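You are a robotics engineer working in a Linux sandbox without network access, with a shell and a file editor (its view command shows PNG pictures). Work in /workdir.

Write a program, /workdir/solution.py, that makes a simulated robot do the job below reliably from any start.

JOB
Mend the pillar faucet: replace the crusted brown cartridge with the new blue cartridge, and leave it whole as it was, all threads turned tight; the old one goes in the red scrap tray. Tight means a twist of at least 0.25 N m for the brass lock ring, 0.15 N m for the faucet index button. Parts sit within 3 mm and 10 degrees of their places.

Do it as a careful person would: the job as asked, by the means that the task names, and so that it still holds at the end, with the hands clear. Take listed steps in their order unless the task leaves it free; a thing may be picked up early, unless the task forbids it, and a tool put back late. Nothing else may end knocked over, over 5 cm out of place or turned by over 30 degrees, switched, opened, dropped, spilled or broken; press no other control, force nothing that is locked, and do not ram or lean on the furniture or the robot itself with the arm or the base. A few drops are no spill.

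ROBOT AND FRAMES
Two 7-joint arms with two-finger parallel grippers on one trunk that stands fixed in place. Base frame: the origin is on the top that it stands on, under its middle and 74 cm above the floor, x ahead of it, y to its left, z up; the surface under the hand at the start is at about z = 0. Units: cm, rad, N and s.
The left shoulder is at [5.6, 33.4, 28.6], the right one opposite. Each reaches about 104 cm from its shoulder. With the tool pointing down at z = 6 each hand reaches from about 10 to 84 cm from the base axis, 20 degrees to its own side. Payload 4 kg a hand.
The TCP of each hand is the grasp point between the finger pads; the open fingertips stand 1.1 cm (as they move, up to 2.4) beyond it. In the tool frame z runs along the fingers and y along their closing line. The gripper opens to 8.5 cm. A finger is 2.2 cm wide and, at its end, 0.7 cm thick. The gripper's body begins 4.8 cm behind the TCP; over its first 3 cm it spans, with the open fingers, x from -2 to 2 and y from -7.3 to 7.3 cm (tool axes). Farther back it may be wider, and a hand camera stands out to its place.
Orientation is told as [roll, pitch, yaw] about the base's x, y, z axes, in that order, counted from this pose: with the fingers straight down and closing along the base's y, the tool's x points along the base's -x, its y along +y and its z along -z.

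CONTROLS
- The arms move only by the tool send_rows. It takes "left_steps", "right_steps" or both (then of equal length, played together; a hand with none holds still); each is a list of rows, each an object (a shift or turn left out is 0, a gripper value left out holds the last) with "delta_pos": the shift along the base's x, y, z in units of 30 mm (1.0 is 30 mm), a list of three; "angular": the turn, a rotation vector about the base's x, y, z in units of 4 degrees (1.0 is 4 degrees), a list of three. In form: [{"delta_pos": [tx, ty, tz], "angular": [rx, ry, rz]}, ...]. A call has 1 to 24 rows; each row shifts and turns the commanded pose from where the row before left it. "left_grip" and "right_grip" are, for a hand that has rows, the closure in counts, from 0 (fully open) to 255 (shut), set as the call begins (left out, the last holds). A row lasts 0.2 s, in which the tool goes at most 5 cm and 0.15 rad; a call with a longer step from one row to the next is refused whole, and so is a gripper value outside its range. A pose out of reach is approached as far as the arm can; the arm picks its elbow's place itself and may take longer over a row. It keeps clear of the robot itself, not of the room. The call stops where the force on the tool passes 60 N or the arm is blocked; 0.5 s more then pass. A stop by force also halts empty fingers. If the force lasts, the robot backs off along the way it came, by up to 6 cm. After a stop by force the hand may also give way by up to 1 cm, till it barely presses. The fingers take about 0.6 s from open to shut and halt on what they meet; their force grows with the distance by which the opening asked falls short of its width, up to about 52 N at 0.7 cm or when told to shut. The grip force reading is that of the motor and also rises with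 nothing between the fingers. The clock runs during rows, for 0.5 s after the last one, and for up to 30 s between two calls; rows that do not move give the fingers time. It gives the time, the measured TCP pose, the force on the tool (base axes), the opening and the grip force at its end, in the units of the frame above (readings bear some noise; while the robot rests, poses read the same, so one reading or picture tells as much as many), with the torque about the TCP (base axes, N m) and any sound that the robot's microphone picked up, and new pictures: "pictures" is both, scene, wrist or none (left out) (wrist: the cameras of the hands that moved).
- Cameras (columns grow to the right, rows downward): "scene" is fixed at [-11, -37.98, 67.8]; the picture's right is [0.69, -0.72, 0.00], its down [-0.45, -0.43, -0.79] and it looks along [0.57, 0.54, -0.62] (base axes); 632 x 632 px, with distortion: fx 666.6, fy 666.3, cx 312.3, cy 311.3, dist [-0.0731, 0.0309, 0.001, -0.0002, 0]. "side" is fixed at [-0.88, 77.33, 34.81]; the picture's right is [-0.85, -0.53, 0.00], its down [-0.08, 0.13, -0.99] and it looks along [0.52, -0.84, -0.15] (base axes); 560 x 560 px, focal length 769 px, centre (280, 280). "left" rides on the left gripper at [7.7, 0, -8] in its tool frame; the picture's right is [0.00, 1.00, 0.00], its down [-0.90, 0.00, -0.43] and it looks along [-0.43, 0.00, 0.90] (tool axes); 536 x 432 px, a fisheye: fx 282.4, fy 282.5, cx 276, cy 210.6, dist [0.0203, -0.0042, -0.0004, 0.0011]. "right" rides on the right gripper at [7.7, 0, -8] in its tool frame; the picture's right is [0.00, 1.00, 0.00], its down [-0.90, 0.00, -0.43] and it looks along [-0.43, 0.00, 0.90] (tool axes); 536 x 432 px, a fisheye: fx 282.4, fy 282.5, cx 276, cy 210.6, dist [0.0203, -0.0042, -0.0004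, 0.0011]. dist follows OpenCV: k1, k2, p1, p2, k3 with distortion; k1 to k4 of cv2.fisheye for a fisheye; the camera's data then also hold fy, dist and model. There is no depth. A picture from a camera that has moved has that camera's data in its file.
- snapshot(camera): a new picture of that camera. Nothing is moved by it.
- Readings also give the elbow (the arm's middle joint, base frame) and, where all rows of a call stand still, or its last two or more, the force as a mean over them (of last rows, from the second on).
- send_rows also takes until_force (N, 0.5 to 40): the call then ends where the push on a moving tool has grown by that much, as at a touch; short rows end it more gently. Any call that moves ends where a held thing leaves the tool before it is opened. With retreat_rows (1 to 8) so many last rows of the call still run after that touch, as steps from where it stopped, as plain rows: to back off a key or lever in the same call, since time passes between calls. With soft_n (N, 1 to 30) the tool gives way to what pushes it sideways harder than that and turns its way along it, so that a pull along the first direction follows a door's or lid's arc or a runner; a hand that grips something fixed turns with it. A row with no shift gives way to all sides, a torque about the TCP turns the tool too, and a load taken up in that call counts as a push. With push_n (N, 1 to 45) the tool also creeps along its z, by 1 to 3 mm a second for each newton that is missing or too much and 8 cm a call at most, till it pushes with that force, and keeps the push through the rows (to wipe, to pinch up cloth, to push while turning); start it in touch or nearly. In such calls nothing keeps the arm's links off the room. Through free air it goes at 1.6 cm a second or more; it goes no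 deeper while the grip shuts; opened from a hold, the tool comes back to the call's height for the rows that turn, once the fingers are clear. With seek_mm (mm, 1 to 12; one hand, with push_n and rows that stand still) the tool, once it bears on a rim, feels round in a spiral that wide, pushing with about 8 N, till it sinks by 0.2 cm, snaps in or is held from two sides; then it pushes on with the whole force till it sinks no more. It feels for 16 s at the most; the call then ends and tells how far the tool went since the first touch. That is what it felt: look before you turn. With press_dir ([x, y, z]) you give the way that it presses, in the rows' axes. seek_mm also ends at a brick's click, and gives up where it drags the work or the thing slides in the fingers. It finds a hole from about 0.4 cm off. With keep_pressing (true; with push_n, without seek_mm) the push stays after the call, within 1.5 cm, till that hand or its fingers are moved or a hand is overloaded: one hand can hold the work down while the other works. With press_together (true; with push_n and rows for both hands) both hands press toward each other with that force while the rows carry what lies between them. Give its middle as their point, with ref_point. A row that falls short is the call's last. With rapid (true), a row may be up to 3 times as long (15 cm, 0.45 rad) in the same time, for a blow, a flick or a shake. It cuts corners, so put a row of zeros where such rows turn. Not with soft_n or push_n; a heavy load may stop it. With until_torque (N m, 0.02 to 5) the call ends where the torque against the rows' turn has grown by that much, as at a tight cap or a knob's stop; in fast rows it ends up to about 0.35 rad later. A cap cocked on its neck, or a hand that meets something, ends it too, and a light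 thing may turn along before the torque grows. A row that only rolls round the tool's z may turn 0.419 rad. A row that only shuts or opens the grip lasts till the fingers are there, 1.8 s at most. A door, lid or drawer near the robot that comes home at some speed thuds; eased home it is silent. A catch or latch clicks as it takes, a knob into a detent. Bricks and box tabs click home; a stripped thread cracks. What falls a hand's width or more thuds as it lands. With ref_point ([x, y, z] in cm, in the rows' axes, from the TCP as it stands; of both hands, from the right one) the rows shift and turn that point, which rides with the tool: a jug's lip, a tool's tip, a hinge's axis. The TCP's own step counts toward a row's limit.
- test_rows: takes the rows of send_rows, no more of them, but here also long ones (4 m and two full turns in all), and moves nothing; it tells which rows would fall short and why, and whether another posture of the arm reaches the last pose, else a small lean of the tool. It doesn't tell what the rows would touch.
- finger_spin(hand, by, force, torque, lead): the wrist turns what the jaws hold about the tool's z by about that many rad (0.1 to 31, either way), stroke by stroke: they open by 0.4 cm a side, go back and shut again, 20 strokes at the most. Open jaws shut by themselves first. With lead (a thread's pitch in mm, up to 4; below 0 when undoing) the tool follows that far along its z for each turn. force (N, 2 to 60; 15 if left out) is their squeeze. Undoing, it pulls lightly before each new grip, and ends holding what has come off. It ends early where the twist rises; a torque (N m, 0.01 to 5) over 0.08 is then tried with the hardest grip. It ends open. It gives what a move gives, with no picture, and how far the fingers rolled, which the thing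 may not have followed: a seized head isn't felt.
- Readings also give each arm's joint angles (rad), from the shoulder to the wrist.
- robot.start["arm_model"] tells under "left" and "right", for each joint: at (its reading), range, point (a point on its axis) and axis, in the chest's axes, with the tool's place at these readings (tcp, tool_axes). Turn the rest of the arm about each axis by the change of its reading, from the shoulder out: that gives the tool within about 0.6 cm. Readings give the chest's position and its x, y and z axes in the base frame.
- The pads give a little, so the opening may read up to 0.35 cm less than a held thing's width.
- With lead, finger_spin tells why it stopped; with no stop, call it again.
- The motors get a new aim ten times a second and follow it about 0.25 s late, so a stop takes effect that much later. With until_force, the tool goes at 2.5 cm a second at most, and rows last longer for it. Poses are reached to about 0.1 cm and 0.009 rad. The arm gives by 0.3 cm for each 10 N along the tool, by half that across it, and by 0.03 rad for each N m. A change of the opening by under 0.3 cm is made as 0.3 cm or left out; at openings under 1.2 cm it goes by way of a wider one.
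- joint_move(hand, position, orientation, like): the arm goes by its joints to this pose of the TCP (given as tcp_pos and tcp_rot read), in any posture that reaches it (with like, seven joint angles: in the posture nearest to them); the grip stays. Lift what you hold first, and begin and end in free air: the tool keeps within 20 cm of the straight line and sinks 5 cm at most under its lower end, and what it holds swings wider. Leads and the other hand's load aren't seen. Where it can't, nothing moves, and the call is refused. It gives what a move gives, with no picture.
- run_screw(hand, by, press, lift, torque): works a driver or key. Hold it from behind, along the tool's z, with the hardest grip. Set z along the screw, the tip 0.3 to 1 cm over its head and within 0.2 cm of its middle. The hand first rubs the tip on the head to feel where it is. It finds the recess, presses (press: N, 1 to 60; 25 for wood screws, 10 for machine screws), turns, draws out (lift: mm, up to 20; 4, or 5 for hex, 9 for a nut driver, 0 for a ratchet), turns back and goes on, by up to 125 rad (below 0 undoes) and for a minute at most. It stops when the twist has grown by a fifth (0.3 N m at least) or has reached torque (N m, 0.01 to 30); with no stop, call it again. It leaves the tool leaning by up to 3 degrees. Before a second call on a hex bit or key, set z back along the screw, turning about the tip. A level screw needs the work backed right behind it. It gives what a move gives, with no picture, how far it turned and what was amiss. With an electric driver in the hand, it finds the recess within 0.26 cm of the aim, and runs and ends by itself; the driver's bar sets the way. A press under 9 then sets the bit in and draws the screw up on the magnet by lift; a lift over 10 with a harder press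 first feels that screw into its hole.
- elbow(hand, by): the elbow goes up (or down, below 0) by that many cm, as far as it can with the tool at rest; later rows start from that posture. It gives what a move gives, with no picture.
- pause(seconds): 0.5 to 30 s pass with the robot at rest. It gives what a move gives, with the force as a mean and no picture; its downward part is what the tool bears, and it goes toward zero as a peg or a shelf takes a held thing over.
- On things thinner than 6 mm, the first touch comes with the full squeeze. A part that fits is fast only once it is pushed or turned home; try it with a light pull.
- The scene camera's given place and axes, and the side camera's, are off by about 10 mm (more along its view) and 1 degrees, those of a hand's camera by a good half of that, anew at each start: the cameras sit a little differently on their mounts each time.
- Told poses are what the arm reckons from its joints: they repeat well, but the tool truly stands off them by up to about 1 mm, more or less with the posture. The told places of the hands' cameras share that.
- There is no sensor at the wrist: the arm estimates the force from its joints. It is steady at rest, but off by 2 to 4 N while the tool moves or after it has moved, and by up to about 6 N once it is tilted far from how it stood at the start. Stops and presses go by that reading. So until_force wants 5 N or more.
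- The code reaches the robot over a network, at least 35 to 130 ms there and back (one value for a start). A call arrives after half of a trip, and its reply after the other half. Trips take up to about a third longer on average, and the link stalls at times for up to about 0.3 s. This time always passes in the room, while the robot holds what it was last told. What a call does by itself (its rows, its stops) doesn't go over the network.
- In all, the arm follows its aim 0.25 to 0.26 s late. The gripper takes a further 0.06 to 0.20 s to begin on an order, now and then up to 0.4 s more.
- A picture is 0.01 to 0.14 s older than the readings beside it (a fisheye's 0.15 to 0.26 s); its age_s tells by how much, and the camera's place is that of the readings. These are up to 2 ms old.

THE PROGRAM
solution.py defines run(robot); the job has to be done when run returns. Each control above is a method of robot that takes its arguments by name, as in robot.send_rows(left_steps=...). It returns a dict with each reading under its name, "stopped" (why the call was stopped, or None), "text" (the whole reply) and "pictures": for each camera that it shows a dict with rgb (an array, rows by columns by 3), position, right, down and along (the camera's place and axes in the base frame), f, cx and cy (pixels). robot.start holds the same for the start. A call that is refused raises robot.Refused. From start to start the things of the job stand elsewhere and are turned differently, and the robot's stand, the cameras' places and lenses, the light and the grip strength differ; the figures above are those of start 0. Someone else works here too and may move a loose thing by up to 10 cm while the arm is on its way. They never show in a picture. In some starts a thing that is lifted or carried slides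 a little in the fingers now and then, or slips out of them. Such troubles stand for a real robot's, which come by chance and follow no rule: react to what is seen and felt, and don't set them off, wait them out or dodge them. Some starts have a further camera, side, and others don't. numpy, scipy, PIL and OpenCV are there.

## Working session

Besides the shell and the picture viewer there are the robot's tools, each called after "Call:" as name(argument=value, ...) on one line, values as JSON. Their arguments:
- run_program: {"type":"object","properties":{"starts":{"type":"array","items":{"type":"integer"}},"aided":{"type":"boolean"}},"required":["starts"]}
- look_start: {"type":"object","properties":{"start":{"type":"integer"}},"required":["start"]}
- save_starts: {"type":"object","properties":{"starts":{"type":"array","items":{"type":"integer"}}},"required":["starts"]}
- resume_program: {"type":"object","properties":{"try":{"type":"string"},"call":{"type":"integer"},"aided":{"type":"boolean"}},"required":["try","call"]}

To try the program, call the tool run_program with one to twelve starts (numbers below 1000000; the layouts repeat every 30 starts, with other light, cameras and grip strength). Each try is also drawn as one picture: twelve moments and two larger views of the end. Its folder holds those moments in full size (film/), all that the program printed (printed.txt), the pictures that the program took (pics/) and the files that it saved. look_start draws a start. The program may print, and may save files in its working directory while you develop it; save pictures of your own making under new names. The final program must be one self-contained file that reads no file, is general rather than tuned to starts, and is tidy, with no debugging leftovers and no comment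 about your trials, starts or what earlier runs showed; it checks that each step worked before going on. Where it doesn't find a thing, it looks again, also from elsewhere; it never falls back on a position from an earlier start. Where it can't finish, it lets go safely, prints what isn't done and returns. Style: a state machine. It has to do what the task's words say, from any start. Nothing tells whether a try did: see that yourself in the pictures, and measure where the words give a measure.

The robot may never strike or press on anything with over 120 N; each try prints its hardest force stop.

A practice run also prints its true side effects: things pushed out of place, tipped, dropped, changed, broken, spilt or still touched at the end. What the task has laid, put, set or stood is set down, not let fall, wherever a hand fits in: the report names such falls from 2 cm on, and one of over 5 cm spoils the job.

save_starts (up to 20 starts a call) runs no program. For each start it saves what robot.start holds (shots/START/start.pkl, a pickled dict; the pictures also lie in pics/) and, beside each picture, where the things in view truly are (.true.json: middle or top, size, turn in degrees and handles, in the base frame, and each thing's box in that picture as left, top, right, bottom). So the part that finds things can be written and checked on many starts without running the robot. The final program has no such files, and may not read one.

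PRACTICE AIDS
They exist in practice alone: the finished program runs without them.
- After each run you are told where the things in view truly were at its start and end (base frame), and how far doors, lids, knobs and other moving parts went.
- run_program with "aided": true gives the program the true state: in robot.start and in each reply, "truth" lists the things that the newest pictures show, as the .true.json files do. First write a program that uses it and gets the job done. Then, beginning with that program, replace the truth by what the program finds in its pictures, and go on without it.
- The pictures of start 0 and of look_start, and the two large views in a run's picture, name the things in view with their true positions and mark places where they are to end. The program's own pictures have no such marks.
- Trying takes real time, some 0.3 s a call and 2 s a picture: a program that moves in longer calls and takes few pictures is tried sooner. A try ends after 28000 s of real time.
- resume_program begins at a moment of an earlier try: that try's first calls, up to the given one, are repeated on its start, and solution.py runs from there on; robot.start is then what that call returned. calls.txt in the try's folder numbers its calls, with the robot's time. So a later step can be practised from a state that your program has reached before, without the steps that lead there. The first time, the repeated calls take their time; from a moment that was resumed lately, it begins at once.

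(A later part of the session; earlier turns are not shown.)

```bash
cd /workdir && wc -l src/* && cat src/e_job.py
```

```text
   98 src/a_head.py
  231 src/b_arm.py
  215 src/c_eye.py
  160 src/c_sight.py
  152 src/d_room.py
  662 src/e_job.py
 1518 total


# ---------------------------------------------------------------------------- job

HELPER_REST = (36.0, 60.0, 36.0)
HELPER_POSTURE = (-1.47, 0.93, -1.96, 1.42, 0.94, 1.97, 1.93)
HELPER_YAWS = np.arange(3, 8) * math.pi / 6
WORK_POSTURE = (0.91, 0.4, -0.22, 1.32, 0.09, 1.43, 2.01)
LOOKOUTS = [((29.0, 8.0, 32.0), 0.0), ((33.0, -6.0, 30.0), -0.6), ((31.0, 20.0, 30.0), 0.3), ((27.0, 6.0, 32.0), -2.6)]
MEETING = np.array([37.0, 0.0, 33.0])
POINTING_LEFT = np.array([math.pi / 2, 0.0, 0.0])
TAKE_OFF_ORDER = ('button', 'handle', 'shroud', 'ring', 'old')
FIT_ORDER = ('new', 'ring', 'shroud', 'handle', 'button')
TIGHT_FITS = {'shroud': 2.0, 'old': 3.8, 'new': 3.8}    # how far they are pulled
STROKE = 2.0
TIGHTENING_TURN = 0.17
MOST_SLIDE = 1.1    # of a part in the fingers
GRIP_ANGLES = {'handle': math.pi / 4 + np.arange(4) * math.pi / 2, 'new': np.arange(4) * math.pi / 2}
MOST_TRIES = 8      # of one state with one part


class State(Enum):
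    SURVEY = auto()         # find the faucet, calibrate the camera on it, find the other things
    TAKE_OFF = auto()       # unscrew or pull the part off the faucet
    PUT_AWAY = auto()       # stand the held part on the board, the old cartridge in the tray
    PICK = auto()           # take the part from where it stands
    PLACE = auto()          # lower the held part onto the faucet
    FASTEN = auto()         # screw or press it home and check that
    RECOVER = auto()        # after trouble: get the hands free
    LOCATE = auto()         # search for the part and see which way up it is
    PICK_FALLEN = auto()    # take a part that lies on its side or head
    HAND_OVER = auto()      # pass it to the left hand
    STAND_UP = auto()       # the left hand stands it on its foot
    FINISH = auto()
    GIVE_UP = auto()


class Job:
    """The state machine. Each state's method returns the next state; trouble leads to RECOVER."""

    def __init__(self, robot):
        self.arm, self.helper = Arm(robot, 'right'), Arm(robot, 'left')
        self.eye, self.bench = Eye(self.arm), Bench()
        self.to_take_off, self.to_fit = list(TAKE_OFF_ORDER), list(FIT_ORDER)
        self.loosened = set()           # threaded parts that may sit on the faucet without being screwed on
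        self.held_yaw = 0.0             # of the hand against the held part
        self.held_offset = np.zeros(3)  # of the TCP from the place under the held part
        self.begin_part()

    def begin_part(self):
        self.history, self.trouble = [], 'no step gets further'
        self.fallen = False             # the part is not on its foot
        self.bench.barred = []
        self.bench.mounted = self.to_take_off[1:] or [name for name in FIT_ORDER if name not in self.to_fit]

    def run(self):
        state = State.SURVEY
        while state:
            self.eye.tag = f'{state.name.lower()}_{self.name}'; LOG('==', self.eye.tag)  # DEV
            self.history.append(state)
            try:
                state = getattr(self, state.name.lower())()
            except Trouble as trouble:
                LOG('!!', state.name, self.name, trouble); 'test' in str(trouble) or print('!!', state.name, self.name, str(trouble)[:40])  # DEV
                state, self.trouble = State.RECOVER, trouble
                if isinstance(trouble, Barred):
                    self.bench.barred.append(Pose(*trouble.place))
            if self.history.count(state) >= MOST_TRIES:
                state = State.GIVE_UP

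    @property
    def name(self):
        """The part in hand or next in turn."""
        return next(iter(self.to_take_off + self.to_fit), None)

    @property
    def part(self):
        return PARTS[self.name]

    @property
    def round_grip(self):
        """How the part is held where its turn doesn't matter."""
        return BY_COLLAR if self.name in CARTRIDGES else self.part

    def next_part(self):
        (self.to_take_off or self.to_fit).pop(0)
        self.begin_part()
        return State.TAKE_OFF if self.to_take_off else State.PICK if self.to_fit else State.FINISH

    # ------------------------------------------------------------------------ moving and looking

    def travel(self, target, yaw, lean=UPRIGHT, opening=None):
        """Goes up, over and down; near the robot or the leaflet it turns the hand over the board's middle."""
        arm = self.arm
        level = arm.aim[2]
        if distance(arm.aim, target) > 2.0 or abs(yaw - arm.yaw) > 0.2:
            level = max(TRAVEL_HEIGHT, target[2])
            if arm.aim[2] < level - 0.1:
                arm.reach(at(arm.aim, level))
            if not self.bench.way_is_clear(Pose(arm.aim[:2], arm.yaw), Pose(target[:2], yaw)):
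                arm.reach(at(self.bench.board.xy, level))
                arm.reach(arm.aim, yaw, lean)
        arm.reach(at(target, max(level, target[2])), yaw, lean, opening=opening)
        if target[2] < level - 0.1:
            arm.reach(target, step=0.5, until_force=15.0)

    def lookouts(self):
        """Views of the whole bench, each from another place."""
        for place, yaw in LOOKOUTS:
            self.arm.reach(at(self.arm.aim, max(self.arm.aim[2], TRAVEL_HEIGHT)))
            self.arm.reach(place, yaw, UPRIGHT)
            yield self.eye.look()

    def views_around(self, xy, height, options):
        """Views from over one place, at yaws that lie well apart among the options."""
        yaws = [min(options, key=lambda yaw: abs(yaw - self.arm.yaw), default=free_yaw(xy))]
        for _ in range(4):
            apart = [min(abs(wrap(yaw - taken)) for taken in yaws) for yaw in options]
            if max(apart, default=0.0) > 0.7:
                yaws.append(options[int(np.argmax(apart))])
        for yaw in sorted(yaws, reverse=True):
            self.travel(at(xy, height), yaw)
            yield self.eye.look()

    def look_for(self, what, find, views=()):
        """The first pose that find gives, from these views and then from the lookouts."""
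        for view in chain(views, self.lookouts()):
            pose = find(view)
            if pose:
                return pose
        raise Trouble(f'the {what} is not to be seen')

    def find_tray(self, view):
        return MARKS['tray'].find(view, BOARD_TOP, Pose(view.place[:2]), 30.0)

    def find_new_cartridge(self, view):
        return find_part(view, self.bench, 'new', Pose(view.place[:2]), 30.0)

    def keep_track(self, view):
        """Takes in where the things that stand in the hand's way are now."""
        bench = self.bench
        bench.tray = MARKS['tray'].find(view, BOARD_TOP, bench.tray, 12.0, swing=0.7) or bench.tray
        if 'old' not in self.to_take_off:
            bench.loose['old'] = bench.tray
        if 'new' in bench.loose:
            bench.loose['new'] = find_part(view, bench, 'new', bench.loose['new'], 12.0) or bench.loose['new']

    def confirm(self, view, pose, reach=1.5):
        """The loose part's exact pose, which has to be near the given one. The nearer, the less of it need show."""
        look = f'fallen {self.name}' if self.fallen else self.name
        seen = find_part(view, self.bench, look, pose, reach) or find_part(view, self.bench, look, pose, 0.6, slack=0.15)
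        if seen is None:
            raise Trouble(f'the {self.part.label} is no longer where it was')
        self.bench.loose[self.name] = seen
        LOG('   seen', self.name, np.round(seen.xy, 2), round(math.degrees(seen.yaw) - 180, 1))  # DEV
        return seen

    def over_faucet(self, turn=None, opening=None):
        """Brings the hand over the pillar and measures the faucet anew. turn: of the hand against the spout."""
        bench, mark = self.bench, MARKS['faucet']

        def yaw():
            middle = free_yaw(bench.faucet.xy)
            return middle if turn is None else middle + wrap(bench.faucet.yaw + turn - middle)
        for _ in range(4):
            last = bench.faucet
            self.travel(at(last.xy, TRAVEL_HEIGHT), yaw(), opening=opening)
            view = self.eye.look()
            bench.faucet = (mark.find(view, BOARD_TOP, last, 1.0, swing=0.06)
                            or self.look_for('faucet', lambda seen: mark.find(seen, BOARD_TOP, last, 14.0, swing=1.0), [view]))
            LOG('   faucet', np.round(bench.faucet.xy, 2), round(math.degrees(bench.faucet.yaw) - 180, 1))  # DEV
            if distance(bench.faucet.xy, self.arm.aim) < 1.0 and abs(bench.faucet.yaw - last.yaw) < 0.1:
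                self.keep_track(view)
                return bench.faucet.xy, yaw()
        raise Trouble('the faucet does not stay in its place')

    def approach_faucet(self):
        """Brings the empty hand over the faucet, turned so that the fingers fit the part on it."""
        spout = self.bench.faucet.yaw
        turn = min(GRIP_ANGLES.get(self.name, [-0.25 - spout]), key=lambda angle: abs(wrap(spout + angle + 0.6)))
        xy, yaw = self.over_faucet(None if self.part.pitch else turn, self.part.opening)
        self.arm.move(at(xy, TRAVEL_HEIGHT), yaw, rest=1)
        self.arm.settle(at(xy, TRAVEL_HEIGHT))

    def close_in(self, target, yaw=None):
        """Lowers the open fingers round a part, feeling for anything in their way."""
        arm = self.arm
        arm.move(at(target, arm.aim[2]), yaw)
        over = at(target, min(target[2] + 1.2, arm.aim[2]))
        if not arm.touch_down(over[2], force=12.0, step=0.5):
            arm.settle(over)
            if not arm.touch_down(target[2], force=10.0, step=0.35) or arm.pos[2] < target[2] + 0.85:
                return
        raise Barred(f'the fingers do not get round the {self.part.label}', target, arm.yaw)

    def set_down(self, arm, target, opening):
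        """Stands the held part on what is under it, lets go and rises clear of it."""
        arm.reach(target + 1.3 * UP, step=0.5, until_force=15.0)
        if not arm.touch_down(target[2] - 1.2):
            raise Trouble(f'there is nothing under the {self.part.label}')
        arm.set_fingers(opening)
        self.bench.loose[self.name] = Pose(target[:2] - self.held_offset[:2], arm.yaw - self.held_yaw)
        arm.move(at(arm.aim, self.bench.floor(target[:2]) + self.part.height + 4.0), step=2.0)

    def park_helper(self):
        helper = self.helper
        if distance(helper.aim, HELPER_REST) < 1.0:
            return
        helper.withdraw()
        if not helper.move(HELPER_REST, lean=UPRIGHT, step=3.0):
            raise Trouble('the left hand does not get out of the way')
        if helper.read('elbow')[1] < 55.0:
            helper.take_posture(HELPER_REST, 1.0, HELPER_POSTURE)

    # ------------------------------------------------------------------------ taking apart

    def survey(self):
        arm, bench = self.arm, self.bench
        self.park_helper()
        arm.take_posture(*LOOKOUTS[0], WORK_POSTURE)
        views = []

        def find_faucet(view):
            views[:] = [view]
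            return find_whole_faucet(view, arm.pos[:2])
        faucet = self.look_for('faucet', find_faucet)
        for turn in (2.2, 0.75, -0.75, -2.2):
            arm.reach(at(faucet.xy, TRAVEL_HEIGHT), free_yaw(faucet.xy) + turn)
            views.append(self.eye.look())
        bench.faucet = self.eye.calibrate(views, faucet)
        crosswise = Pose(faucet.xy, math.pi / 2)
        bench.board = self.look_for('board', lambda view: MARKS['board'].find(view, 0.0, crosswise, 22.0), views[:1])
        self.eye.balance(views, bench.board)
        bench.tray = self.look_for('tray', self.find_tray, views)
        bench.loose['new'] = self.look_for('new cartridge', self.find_new_cartridge, views)
        return State.TAKE_OFF

    def take_off(self):
        arm, part = self.arm, self.part
        self.approach_faucet()
        height = part.seat + part.hold
        if self.name in CARTRIDGES and State.RECOVER in self.history:    # it may be part of the way out
            height += max(self.feel_top(), 0.0)
            arm.move(at(arm.aim, TRAVEL_HEIGHT))
            arm.set_fingers(part.opening)
        self.close_in(at(self.bench.faucet.xy, height))
        if self.name in TIGHT_FITS and len(self.bench.barred) < 3:
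            self.hold_down()
        arm.seize(part)
        self.held_yaw, self.held_offset = arm.yaw - self.bench.faucet.yaw, part.hold * UP
        if part.pitch:
            self.unscrew()
        else:
            self.pull_off()
        if not arm.move(at(arm.aim, TRAVEL_HEIGHT), step=1.5):
            raise Trouble(f'the {part.label} does not come up')
        self.park_helper()
        return State.PUT_AWAY

    def hold_down(self):
        """The left fingertips press on the block beside the spout, so that a pull does not lift the faucet."""
        helper = self.helper
        tips, yaw, lean = self.bench.holding_pose()
        along = tool_axes(yaw, lean)[:, 2]
        target = tips - TCP_TO_TIPS * along + 0.5 * UP
        LOG('   hold', np.round(self.bench.faucet.local(tips[:2]), 1), round(self.bench.faucet.yaw + math.pi - yaw, 2))  # DEV
        helper.reach(helper.aim, yaw, opening=0.0)
        helper.reach(target - HOLDING_WAY * along, yaw, lean, step=3.0)
        helper.reach(target, step=0.5, until_force=15.0)
        unloaded = helper.push
        if not (helper.touch_down(target[2] - 2.0) and helper.rise(-0.8, step=0.15, rest=2) and helper.push - unloaded > 12.0):
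            raise Barred('the left hand does not get to hold the block down', target, yaw)
        self.eye.look()  # DEV

    def unscrew(self):
        """Turns in strokes, following the thread, until a light pull lifts the part."""
        arm, part = self.arm, self.part
        middle, done = arm.yaw, 0.0
        free_height = part.seat + part.hold + THREAD_TURNS * part.pitch + 0.05
        self.held_yaw += TIGHTENING_TURN    # it is to go on that far short of the turn that it has now
        arm.move(yaw=middle + 0.24, step=0.06, rest=2)
        while done < 2 * math.pi * (THREAD_TURNS + 2.5):
            stroke = middle + STROKE - arm.yaw
            climb = np.clip(free_height - arm.aim[2], 0.0, part.pitch * stroke / (2 * math.pi))
            start = arm.yaw
            arm.move(arm.aim + climb * UP, middle + STROKE)
            done += arm.yaw - start
            if done > 2 * math.pi * THREAD_TURNS + 0.3 or self.name in self.loosened:
                before = arm.push
                self.loosened.add(self.name)
                arm.rise(0.4, step=0.2, rest=2)
                if before - arm.push < 6.0:
                    return
                self.loosened.discard(self.name)
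                arm.rise(-0.4)
            arm.set_fingers(part.width + 1.1)
            self.held_yaw += middle - STROKE - arm.yaw
            arm.move(yaw=middle - STROKE)
            arm.seize(part)
        raise Trouble(f'the {part.label} does not come off')

    def pull_off(self):
        """Pulls the part slowly out of its fit. If the load stays, it has not come free."""
< truncated lines 311-368 >
...lf.travel(at(pose.xy, hover), yaw, opening=part.opening)
        seen = self.confirm(self.eye.look(), pose)
        self.held_yaw, self.held_offset = yaw - pose.yaw, part.hold * UP
        self.close_in(at((pose if name == 'new' else seen).xy, floor + part.hold), seen.yaw + self.held_yaw)
        self.take(part)
        return State.PUT_AWAY if self.to_take_off else State.PLACE

    def look_down_on(self, xy):
        lean = lean_to_reach(xy)
        yaw = free_yaw(xy) if np.any(lean) else self.bench.best_yaw(xy, TRAVEL_HEIGHT, ALL_YAWS, 8.5)
        self.travel(at(xy, TRAVEL_HEIGHT), yaw, lean, self.part.opening)
        return self.eye.look()

    def study_cartridge(self, pose, hover):
        """The new cartridge's place and turn, from the sides that there is room on; None if they don't tell."""
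        options = self.bench.open_yaws(pose.xy, hover, self.part.opening, 'new')
        if len(options) < 5:
            return None
        views, places = zip(*((view, self.confirm(view, pose).xy) for view in self.views_around(pose.xy, hover, options)))
        pose = self.bench.loose['new'] = Pose(cross_bearings(views, places))
        yaw = cartridge_yaw(views, pose.xy, self.bench.floor(pose.xy))
        return None if yaw is None else Pose(pose.xy, yaw)

    def fetch(self, pose):
        """Takes a part from a far or narrow place, to stand it in a better one."""
        grip, floor = self.round_grip, self.bench.floor(pose.xy)
        yaw, lean = free_yaw(pose.xy), lean_to_reach(pose.xy)
        if not np.any(lean):
            yaw, lean = self.bench.best_lean(pose.xy, floor + grip.hold, grip.opening, self.name)
        tips = (grip.hold - TCP_TO_TIPS + FINGER_HALF_WIDTH * np.linalg.norm(lean)) * UP
        self.held_yaw, self.held_offset = yaw - pose.yaw, tips - TCP_TO_TIPS * tool_axes(yaw, lean)[:, 2]
        self.travel(at(pose.xy + self.held_offset[:2], floor + grip.height + 4.0), yaw, lean, grip.opening)
        self.close_in(at(self.confirm(self.eye.look(), pose).xy, floor) + self.held_offset)
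        self.take(grip, tolerance=2.2 if self.name == 'handle' else 0.3)
        return State.PUT_AWAY

    def take(self, grip, tolerance=0.3):
        self.arm.seize(grip, tolerance)
        del self.bench.loose[self.name]
        self.arm.rise(3.0, step=1.0)

    def place(self):
        arm, name, part = self.arm, self.name, self.part
        xy, yaw = self.over_faucet(self.held_yaw)
        over = at(xy, (NECK_TOP if name == 'new' else STUD_TOP) + part.hold + 0.8)
        if not arm.move(over, yaw, step=2.0):
            raise Trouble('the way down is blocked')
        arm.settle(over)
        rests = part.seat + part.hold + {'new': 2.3, 'shroud': 0.15}.get(name, THREAD_TURNS * part.pitch)
        slack = 0.25 if name == 'button' else 0.7
        self.loosened.add(name)
        arm.touch_down(rests - 0.6, force=10.0 if name == 'shroud' else 7.0)
        LOG('   rests', name, round(arm.pos[2] - rests, 2))  # DEV
        if arm.pos[2] > rests + slack:
            self.eye.look()  # DEV
            arm.play([STILL] * 3, push_n=12, seek_mm=4)
            arm.aim_at_measured()
        if arm.pos[2] > rests + (slack if name == 'new' else MOST_SLIDE):
            raise Trouble(f'the {part.label} does not go on')
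        if arm.pos[2] > rests + slack:      # it is on, but has slid down in the fingers
            arm.set_fingers(part.opening)
            arm.aim_at_measured()
            arm.settle(at(xy, rests))
        elif name == 'new':
            arm.touch_down(part.seat + part.hold - 0.6, force=36.0)
            arm.move(at(arm.aim, arm.pos[2]))
            if arm.pos[2] > part.seat + part.hold + 1.2:
                raise Trouble('the new cartridge does not go in')
        return State.FASTEN

    def fasten(self):
        arm, name, part = self.arm, self.name, self.part
        if part.pitch:
            self.screw_on()
        arm.set_fingers(part.opening)
        proud = self.feel_top()
        if proud > {'new': -0.4, 'shroud': -0.4, 'handle': 0.15}.get(name, math.inf):
            self.press()
            proud = self.feel_top()
        arm.move(at(arm.aim, TRAVEL_HEIGHT), step=2.0)
        self.eye.look()  # DEV
        if not -0.4 < proud < (0.4 if name == 'new' else 0.27):
            raise Trouble(f'the {part.label} is not seated')
        return self.next_part()

    def feel_top(self):
        """Touches the part's upper face with the fingertips and tells how far it stands over its place."""
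        arm, part = self.arm, self.part
        home = part.seat + part.face + TCP_TO_TIPS
        arm.move(at(arm.aim, max(arm.aim[2], home + 1.5)), step=2.0)
        if abs(arm.width - part.straddle) > 0.3:
            arm.set_fingers(part.straddle)
        arm.touch_down(home - 0.7, step=0.12)
        LOG('   proud', self.name, round(arm.pos[2] - home, 2))  # DEV
        return arm.pos[2] - home

    def press(self):
        """Presses harder and harder with the fingertips, until the part snaps in or takes a firm push."""
        arm = self.arm
        arm.sounds = ''
        for _ in range(14):
            if not arm.rise(-0.3, rest=2) or 'snap' in arm.sounds or arm.push > 46.0:
                return

    def screw_on(self):
        """Runs the part down its thread with a light grip, then tightens it with a hard one."""
        arm, part = self.arm, self.part
        middle, left = free_yaw(arm.aim), 2 * math.pi * THREAD_TURNS
        self.loosened.discard(self.name)
        while left > 1.0:
            arm.set_fingers(part.width - 0.35)
            start = arm.yaw
            by = np.clip(start - (middle - STROKE), 0.0, left - 0.9)
            if not arm.move(arm.aim - part.pitch * by / (2 * math.pi) * UP, start - by) and start - arm.yaw < 0.2:
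                raise Trouble(f'the {part.label} does not turn')
            left -= start - arm.yaw
            arm.set_fingers(part.width + 1.1)
            height = part.seat + part.hold + part.pitch * left / (2 * math.pi)
            if abs(arm.aim[2] - height) > 0.15:
                arm.move(at(arm.aim, height))
            arm.move(yaw=middle + (STROKE if left > 1.0 else 1.0))
        for _ in range(8):
            if self.tighten(middle - 1.0) > 0.8 * part.twist:
                return
            arm.move(yaw=middle + 1.0)
        raise Trouble(f'the {part.label} does not get tight')

    def tighten(self, last_yaw):
        """One hard stroke. Tells the twist at its end: how far the torque falls as the fingers open."""
        arm, part = self.arm, self.part
        arm.seize(part)
        arm.rest()
        zero = arm.twist
        row = (-part.pitch * 0.07 / (2 * math.pi) * UP, -0.07 * UP)
        arm.play([row] * int((arm.yaw - last_yaw) / 0.07), until_torque=0.22)
        arm.aim_at_measured()
        arm.move(rest=2)
        for _ in range(8):
            if arm.twist - zero > part.twist + 0.04:
                break
            arm.move(yaw=arm.yaw - 0.04, rest=2)
        loaded = arm.twist
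        arm.set_fingers(part.width + 1.1)
        arm.rest()
        LOG('   twist', self.name, round(loaded - arm.twist, 2))  # DEV
        return loaded - arm.twist

    # ------------------------------------------------------------------------ trouble

    def recover(self):
        arm, helper, bench = self.arm, self.helper, self.bench
        failed = next(state for state in reversed(self.history) if state is not State.RECOVER)
        if failed in (State.SURVEY, State.FINISH):
            arm.withdraw()
            return failed
        if helper.holding:
            return State.STAND_UP
        self.eye.look()  # DEV
        if failed in (State.HAND_OVER, State.STAND_UP):
            bench.loose.setdefault(self.name, Pose((helper if failed is State.STAND_UP else arm).pos[:2]))
            helper.set_fingers(self.round_grip.opening)
            self.park_helper()
            arm.reach(MEETING, lean=UPRIGHT)
        lifted = failed not in (State.TAKE_OFF, State.FASTEN) or arm.aim[2] > TRAVEL_HEIGHT - 0.5
        carrying = arm.holding and lifted
        if not carrying:
            arm.set_fingers(max(self.part.opening, BY_BODY.opening if self.fallen else 0.0))
        self.park_helper()
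        arm.move(at(arm.aim, max(arm.aim[2], TRAVEL_HEIGHT)), step=0.3 if carrying and failed is State.PLACE else 1.5)
        arm.aim_at_measured()
        return State.PUT_AWAY if carrying else State.TAKE_OFF if failed is State.FASTEN else State.LOCATE

    def locate(self):
        """Searches round the part's last place, then all over the bench. What is found nowhere is on the faucet."""
        arm, bench, name = self.arm, self.bench, self.name
        last = bench.loose.setdefault(name, Pose(arm.pos[:2]))
        vantage = bench.vantage(last.xy)
        yaw = bench.best_yaw(vantage, TRAVEL_HEIGHT, ALL_YAWS, 8.5)
        self.travel(at(vantage, TRAVEL_HEIGHT), yaw, opening=self.part.opening)
        searches = chain([(self.eye.look(), last, 13.0)], ((view, Pose(view.place[:2]), 30.0) for view in self.lookouts()))
        examined = []
        for view, near, reach in searches:
            for guess in filter(None, (find_part(view, bench, look, near, reach, examined) for look in LOOKS[name])):
                vantage = bench.vantage(guess.xy)
                views = list(self.views_around(vantage, TRAVEL_HEIGHT, bench.open_yaws(vantage, TRAVEL_HEIGHT, 6.8)))
                for look in LOOKS[name]:
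                    pose = agreed_pose(views, bench, look, guess)
                    if pose:
                        bench.loose[name], self.fallen = pose, look != name
                        LOG('   located', look, np.round(pose.xy, 2), round(math.degrees(pose.yaw)))  # DEV
                        return State.PICK_FALLEN if self.fallen else State.PICK
                examined.append(guess.xy)
        del bench.loose[name]
        self.fallen = False
        if self.to_take_off or self.part.pitch:
            return State.TAKE_OFF
        self.approach_faucet()
        return State.FASTEN

    def pick_fallen(self):
        """A cartridge is taken across its body, a part that stands on its head by its rim."""
        bench, name = self.bench, self.name
        pose, grip, yaws = bench.loose[name], self.part, ALL_YAWS
        xy = pose.xy
        if name in CARTRIDGES:
            xy, grip, yaws = pose.place((BODY_MIDDLE - COLLAR_MIDDLE, 0.0)), BY_BODY, [pose.yaw, pose.yaw + math.pi]
        target = at(xy, bench.floor(xy) + grip.hold)
        yaw = bench.best_yaw(xy, target[2], yaws, grip.opening, name)
        narrow = bench.clearance(xy, target[2], yaw, grip.opening, name) < 0.0
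        if name not in CARTRIDGES and (narrow or np.any(lean_to_reach(xy))):
            return self.fetch(pose)
        self.travel(at(xy, TRAVEL_HEIGHT), yaw, opening=grip.opening)
        self.confirm(self.eye.look(), pose, 0.8)
        self.held_yaw, self.held_offset = yaw - pose.yaw, grip.hold * UP
        try:
            self.close_in(target)
        except Barred:
            if name == 'old' and bench.floor(xy) == TRAY_FLOOR:
                return self.next_part()     # it lies against the tray's wall, but in the tray
            if name in CARTRIDGES:
                self.roll_clear(xy)
            raise
        self.take(grip)
        return State.HAND_OVER

    def roll_clear(self, xy):
        """A finger that has come down on the block or the tray pushes the lying cartridge away from it."""
        arm = self.arm
        ways = [side * heading(arm.yaw + math.pi / 2) for side in (-1, 1)]
        way = max(ways, key=lambda way: min(gap for _, gap in self.bench.gaps(xy + 4.0 * way, self.name)))
        arm.move(at(arm.aim, arm.pos[2] + 0.25))
        arm.move(arm.aim + at(3.0 * way, 0.0), step=0.3, until_force=12.0)

    def hand_over(self):
        """The right hand turns the part's top to the left; the left fingers take it between the right ones."""
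        arm, helper, part, grip = self.arm, self.helper, self.part, self.round_grip
        if self.name in CARTRIDGES:
            yaw, lean = within_range(MEETING, [math.pi / 2 + self.held_yaw])[0], UPRIGHT
            foot = MEETING - BODY_MIDDLE * LEFT - (BY_BODY.hold - BODY_RADIUS) * UP
        else:
            yaw, lean = -math.pi, POINTING_LEFT
            foot = MEETING + (part.hold - part.height) * LEFT
        arm.reach(at(arm.aim, TRAVEL_HEIGHT))
        arm.reach(MEETING, yaw)
        arm.reach(MEETING, yaw, lean)
        arm.settle(MEETING)
        target = foot + grip.hold * LEFT
        helper.reach(target + 25.0 * LEFT, 1.5 * math.pi)
        helper.reach(target + 6.0 * LEFT, lean=-POINTING_LEFT, opening=grip.opening)
        helper.settle(target + 6.0 * LEFT)
        self.eye.look()  # DEV
        if not helper.move(target, step=0.5, rest=2, until_force=12.0):
            raise Trouble(f'the left fingers do not get round the {part.label}')
        helper.seize(grip)
        self.eye.look()  # DEV
        return State.STAND_UP

    def stand_up(self):
        arm, helper, bench, grip = self.arm, self.helper, self.bench, self.round_grip
        arm.set_fingers(max(grip.opening, BY_BODY.opening))
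        arm.move(arm.aim - 8.0 * LEFT, step=2.0)
        arm.reach(MEETING - 45.0 * LEFT, lean=UPRIGHT)
        helper.reach(at(helper.aim, MEETING[2]), lean=UPRIGHT)
        xy = bench.free_spot(self.name, HELPER_YAWS, hand='left')
        self.held_offset = grip.hold * UP
        target = at(xy, bench.floor(xy)) + self.held_offset
        helper.reach(helper.aim, max(HELPER_YAWS, key=lambda yaw: bench.clearance(xy, target[2], yaw, grip.opening, self.name)))
        helper.reach(at(xy, TRAVEL_HEIGHT + 4.0))
        self.set_down(helper, target, grip.opening)
        self.park_helper()
        arm.reach(MEETING, free_yaw(MEETING))
        return State.LOCATE

    # ------------------------------------------------------------------------ end

    def finish(self):
        self.travel(at(self.bench.faucet.xy, 30.0), -0.3, opening=8.5)
        self.eye.look()  # DEV

    def give_up(self):
        for arm in (self.helper, self.arm):
            try:
                if arm.holding:
                    arm.move(lean=UPRIGHT)
                    arm.touch_down(2.0, step=0.5)
                arm.set_fingers(min(arm.width + 1.5, 8.5))
                arm.withdraw()
            except Trouble as trouble:
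                print(f'The {arm.hand} hand may not be clear: {trouble}.')
        self.eye.look()  # DEV
        undone = ([f'take off the {PARTS[name].label}' for name in self.to_take_off]
                  + [f'fit the {PARTS[name].label}' for name in self.to_fit])
        print(f'Stopped because {self.trouble}. Not done: {", ".join(undone) or "move the hand away"}.')


def run(robot):
    try:  # DEV
        Job(robot).run()  # DEV
    except Exception as e:  # DEV
        LOG(traceback.format_exc()); print('CRASH', repr(e))  # DEV
    return  # DEV
    Job(robot).run()
```

```bash
cd /workdir && sed -n 308,372p src/e_job.py; cat src/d_room.py
```

```text
            arm.move(start, step=0.15, until_force=25.0)
            raise Trouble(f'the {self.part.label} is stuck')

    def put_away(self):
        arm, bench, name, part = self.arm, self.bench, self.name, self.part
        scrap, leaning = name == 'old' and not self.fallen, np.any(arm.lean)
        yaws = [arm.yaw] if leaning else ALL_YAWS
        for _ in range(4):
            xy = bench.tray_spot() if scrap else bench.free_spot(name, yaws, arm.lean)
            target = at(xy, bench.floor(xy)) + self.held_offset
            yaw = arm.yaw if leaning else bench.best_yaw(xy, target[2], yaws, part.opening, name)
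            self.travel(at(target, TRAVEL_HEIGHT), yaw, arm.lean)
            view = self.eye.look()
            if scrap:
                bench.tray = self.look_for('tray', self.find_tray, [view])
            self.keep_track(view)
            if (distance(bench.tray_spot(), xy) < 1.0 if scrap
                    else bench.spot_scores(xy, name, [yaw], arm.lean, slack=0.65) > -np.inf):
                break
        else:
            raise Trouble(f'the place for the {part.label} does not stay free')
        self.set_down(arm, target, max(part.opening, arm.width + 1.0))
        if self.fallen:
            return State.LOCATE
        view = self.eye.look()
        pose = self.confirm(view, bench.loose[name])
        if scrap:
            self.keep_track(view)
            if bench.floor(pose.xy) != TRAY_FLOOR:
                raise Trouble('the old cartridge is not in the tray')
        return self.next_part() if self.to_take_off else State.PICK

    # ------------------------------------------------------------------------ putting together

    def pick(self):
        bench, name, part = self.bench, self.name, self.part
        view = self.look_down_on(bench.loose[name].xy)
        self.keep_track(view)
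        pose = self.confirm(view, bench.loose[name], 2.5)
        if np.any(lean_to_reach(pose.xy)):
            return self.fetch(pose)
        floor = bench.floor(pose.xy)
        hover = floor + part.height + 4.0
        if name == 'new':
            pose = self.study_cartridge(pose, hover)
            if pose is None:
                return self.fetch(bench.loose[name])
        angles = [angle for angle in GRIP_ANGLES.get(name, ALL_YAWS)
                  if within_range(bench.faucet.xy, [bench.faucet.yaw + angle])]
        yaw = bench.best_yaw(pose.xy, floor + part.hold, pose.yaw + np.array(angles), part.opening, name)
        just_fetched = self.history[-2:-1] == [State.PUT_AWAY]
        if bench.clearance(pose.xy, floor + part.hold, yaw, part.opening, name) < 0.1 and not just_fetched:
            return self.fetch(pose)
        self.travel(at(pose.xy, hover), yaw, opening=part.opening)
        seen = self.confirm(self.eye.look(), pose)
        self.held_yaw, self.held_offset = yaw - pose.yaw, part.hold * UP
        self.close_in(at((pose if name == 'new' else seen).xy, floor + part.hold), seen.yaw + self.held_yaw)
        self.take(part)
        return State.PUT_AWAY if self.to_take_off else State.PLACE

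    def look_down_on(self, xy):
        lean = lean_to_reach(xy)
        yaw = free_yaw(xy) if np.any(lean) else self.bench.best_yaw(xy, TRAVEL_HEIGHT, ALL_YAWS, 8.5)
        self.travel(at(xy, TRAVEL_HEIGHT), yaw, lean, self.part.opening)
        return self.eye.look()


# ---------------------------------------------------------------------------- room to work

ALL_YAWS = np.arange(12) * math.pi / 6
FINE_YAWS = np.arange(24) * math.pi / 12
ROBOT_POSTS = [((0.0, 0.0), 7.0), (SHOULDERS['left'], 8.0), (SHOULDERS['right'], 8.0)]
BACKDROP = [(5.0, 1.5), (12.0, 4.0), (math.inf, 8.0)]   # leaflet and towel rail: height, distance behind the board
HOLDING_SPOT, HOLDING_LEAN, HOLDING_WAY = (6.5, 4.5), 0.47, 7.0     # of the left fingertips on the block


@dataclass
class Pose:
    xy: np.ndarray
    yaw: float = 0.0

    def place(self, points):
        return self.xy + turned(points, self.yaw)

    def local(self, points):
        return turned(np.asarray(points) - self.xy, -self.yaw)


def box_distance(points, half):
    """Signed distance of points from a rectangle round the origin."""
    over = np.abs(points) - half
    return np.linalg.norm(np.maximum(over, 0), axis=-1) + np.minimum(over.max(axis=-1), 0)


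def hand_shape(opening):
    """The hand as upright cylinders: (toward the camera, sideways, lower end over the fingertips, radius)."""
    shape = [(7.7, 0.0, 7.9, 2.8), (0.0, 0.0, 9.9, 4.5), (4.5, 0.0, 10.4, 2.5), (0.0, 0.0, 33.0, 5.0)]
    for side in (-1, 1):
        shape += [(along, side * (opening / 2 + 0.5), 0.0, 0.75) for along in (-0.55, 0.55)]
        shape += [(0.0, side * (opening / 2 + 1.4), 3.6, 1.5),
                  (0.0, side * (opening / 4 + 3.3), 6.4, 2.0), (0.0, side * 2.0, 6.9, 2.0)]
    return np.array(shape)


class Bench:
    """Where things were last seen. The faucet's yaw is that of its spout, the board's that of its length."""

    def __init__(self):
        self.board = self.faucet = self.tray = None
        self.loose = {}
        self.mounted = []   # parts on the faucet, but for the one in turn
        self.barred = []    # poses that the hand could not take

    def off_block(self, points):
        return box_distance(self.faucet.local(points) - (BLOCK_SHIFT, 0.0), BLOCK_HALF)

    def floor(self, xy):
        """Height of the surface on which a thing at this place stands."""
        if self.off_block(xy) < 0:
            return BLOCK_TOP
        if self.tray and box_distance(self.tray.local(xy), TRAY_HALF) < 0:
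            return TRAY_FLOOR
        return BOARD_TOP if box_distance(self.board.local(xy), BOARD_HALF) < 0 else 0.0

    def gaps(self, points, without=None):
        """For each obstacle, its top and the distance of the points from it."""
        from_pillar = distance(points, self.faucet.xy)
        found = [(PARTS[name].seat + PARTS[name].height, from_pillar - (0.7 if name in CARTRIDGES else PARTS[name].radius))
                 for name in self.mounted]
        found += [(NECK_TOP, from_pillar - 2.8),
                  (SPOUT_TOP, box_distance(self.faucet.local(points) - (5.0, 0.0), (5.0, 1.2))),
                  (BLOCK_TOP, self.off_block(points))]
        found += [(top, self.board.local(points)[..., 1] + BOARD_HALF[1] + behind) for top, behind in BACKDROP]
        found += [(math.inf, distance(points, place) - radius) for place, radius in ROBOT_POSTS]
        if self.tray:
            found.append((TRAY_RIM, np.abs(box_distance(self.tray.local(points), TRAY_HALF))))
        return found + [(self.floor(pose.xy) + PARTS[name].height, distance(points, pose.xy) - PARTS[name].radius)
                        for name, pose in self.loose.items() if name != without]

    def clearance(self, xy, height, yaw, opening, without=None, lean=UPRIGHT):
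        """Least gap between the hand and the things while its TCP comes down to this height."""
        shape = hand_shape(opening)
        ends = (Rotation.from_rotvec(lean) * Rotation.from_euler('z', yaw + math.pi)).apply(shape[:, :3])
        gaps = [np.where(height - TCP_TO_TIPS + ends[:, 2] < top + 0.3, gap - shape[:, 3], np.inf).min(axis=-1)
                for top, gap in self.gaps(np.asarray(xy)[..., None, :] + ends[:, :2], without)]
        return np.min(gaps + [distance(xy, pose.xy) - 3.0 for pose in self.barred if abs(wrap(yaw - pose.yaw)) < 0.5], axis=0)

    def way_is_clear(self, start, end):
        """Whether the hand can go straight from one pose to the other at the height of travel."""
        way = zip(np.linspace(start.xy, end.xy, 21)[1:-1], np.linspace(start.yaw, end.yaw, 21)[1:-1])
        return all(self.clearance(xy, TRAVEL_HEIGHT, yaw, 6.0) > -0.5 for xy, yaw in way)

    def best_yaw(self, xy, height, options, opening, without=None):
        """Of the options, a yaw that leaves the hand room and has the camera toward the robot if it can."""
        return max(within_range(xy, options),
                   key=lambda yaw: min(self.clearance(xy, height, yaw, opening, without), 2.0) - 0.2 * abs(yaw + 0.5))

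    def best_lean(self, xy, height, opening, without):
        """Yaw and lean for a narrow place. The hand tips toward its camera where that gives it room."""
        options = [(yaw, tipped(yaw, -angle)) for angle in (0.0, 0.25, 0.45) for yaw in within_range(xy, FINE_YAWS)]
        return max(options, key=lambda option: min(self.clearance(xy, height, option[0], opening, without, option[1]), 1.5)
                   - 1.2 * np.linalg.norm(option[1]) - 0.05 * abs(option[0] + 0.5))

    def holding_pose(self):
        """Place of the left fingertips on the block, on either side of the spout, and yaw and lean of that hand."""
        options = []
        for side, aside in product((-1, 1), np.arange(-0.45, 1.3, 0.15)):
            yaw = self.faucet.yaw + math.pi - aside
            lean = tipped(yaw, -HOLDING_LEAN)
            along = tool_axes(yaw, lean)[:, 2]
            tips = at(self.faucet.place(np.multiply(HOLDING_SPOT, (1, side))) + heading(yaw), BLOCK_TOP + 1.0)
            room = min(min(self.clearance(place[:2], place[2] + TCP_TO_TIPS, yaw, 0.0, lean=lean),
                           (np.linalg.norm(place - (TCP_TO_TIPS + WRIST_TO_TCP) * along - SHOULDERS['left']) - LEAST_REACH) / 3)
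                       for place in (tips, tips - HOLDING_WAY * along))
            options.append((min(room, 1.0) - 0.1 * abs(aside - 0.5), tips, yaw, lean))
        return max(options, key=lambda option: option[0])[1:]

    def open_yaws(self, xy, height, opening, without=None):
        """The yaws, in fine steps, at which the hand has room over this place."""
        return [yaw for yaw in within_range(xy, FINE_YAWS) if self.clearance(xy, height, yaw, opening, without) > 0.5]

    def vantage(self, xy):
        """The nearest place toward the board's middle over which the hand can turn freely."""
        places = np.linspace(xy, self.board.xy, 20)
        return next((place for place in places if LEAST_REACH < distance(place, SHOULDERS['right']) < MOST_REACH - 1.0
                     and len(self.open_yaws(place, TRAVEL_HEIGHT, 6.8)) >= 12), places[-1])

    def spot_scores(self, spots, name, yaws, lean=UPRIGHT, hand='right', slack=0.0):
        """How good each spot is for the part to stand on and be taken from again; -inf where it can't."""
        part = PARTS[name]
        off_tray = box_distance(self.tray.local(spots), TRAY_HALF)
        room = np.min([off_tray, *(gap for _, gap in self.gaps(spots, name))], axis=0) - part.radius
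        gap = np.max([np.where((hand == 'left') | (np.abs(wrap(yaw - free_yaw(spots))) < YAW_RANGE),
                               self.clearance(spots, BOARD_TOP + part.hold, yaw, part.opening, name, lean), -np.inf)
                      for yaw in yaws], axis=0)
        if name == 'new':
            room_to_look = np.minimum(distance(spots, SHOULDERS['left']), 22.0)
        else:
            room_to_look = np.minimum(distance(spots, self.loose['new'].xy), 10.0) if 'new' in self.loose else 0.0
        wrists = spots - WRIST_TO_TCP * tool_axes(0.0, lean)[:2, 2]
        reaches = [distance(wrists, SHOULDERS[hand]), distance(spots, SHOULDERS['right'])]
        near, far = np.min(reaches, axis=0), np.max(reaches, axis=0)
        score = (np.minimum(room, 3.2) + np.minimum(gap, 1.8) + 0.5 * room_to_look
                 - 2.0 * np.maximum(far - MOST_REACH + 2.0, 0) - 0.02 * distance(spots, self.faucet.xy))
        return np.where((room > 0.7 - slack) & (gap > 0.5 - slack) & (near > LEAST_REACH) & (far < MOST_REACH), score, -np.inf)

    def tray_spot(self):
        """The tray's middle, or a little beyond it where the arm would have to fold too far."""
        outward = self.tray.xy - SHOULDERS['right'][:2]
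        return self.tray.xy + np.clip(LEAST_REACH - np.linalg.norm(outward), 0.0, 2.0) * heading(bearing(outward))

    def free_spot(self, name, yaws, lean=UPRIGHT, hand='right'):
        spots = self.board.place(np.stack(np.meshgrid(np.arange(-22.5, 23), np.arange(-9.5, 10)), axis=-1).reshape(-1, 2))
        scores = self.spot_scores(spots, name, yaws, lean, hand)
        if scores.max() == -np.inf:
            raise Trouble('there is no free place on the board')
        return spots[np.argmax(scores)]
```

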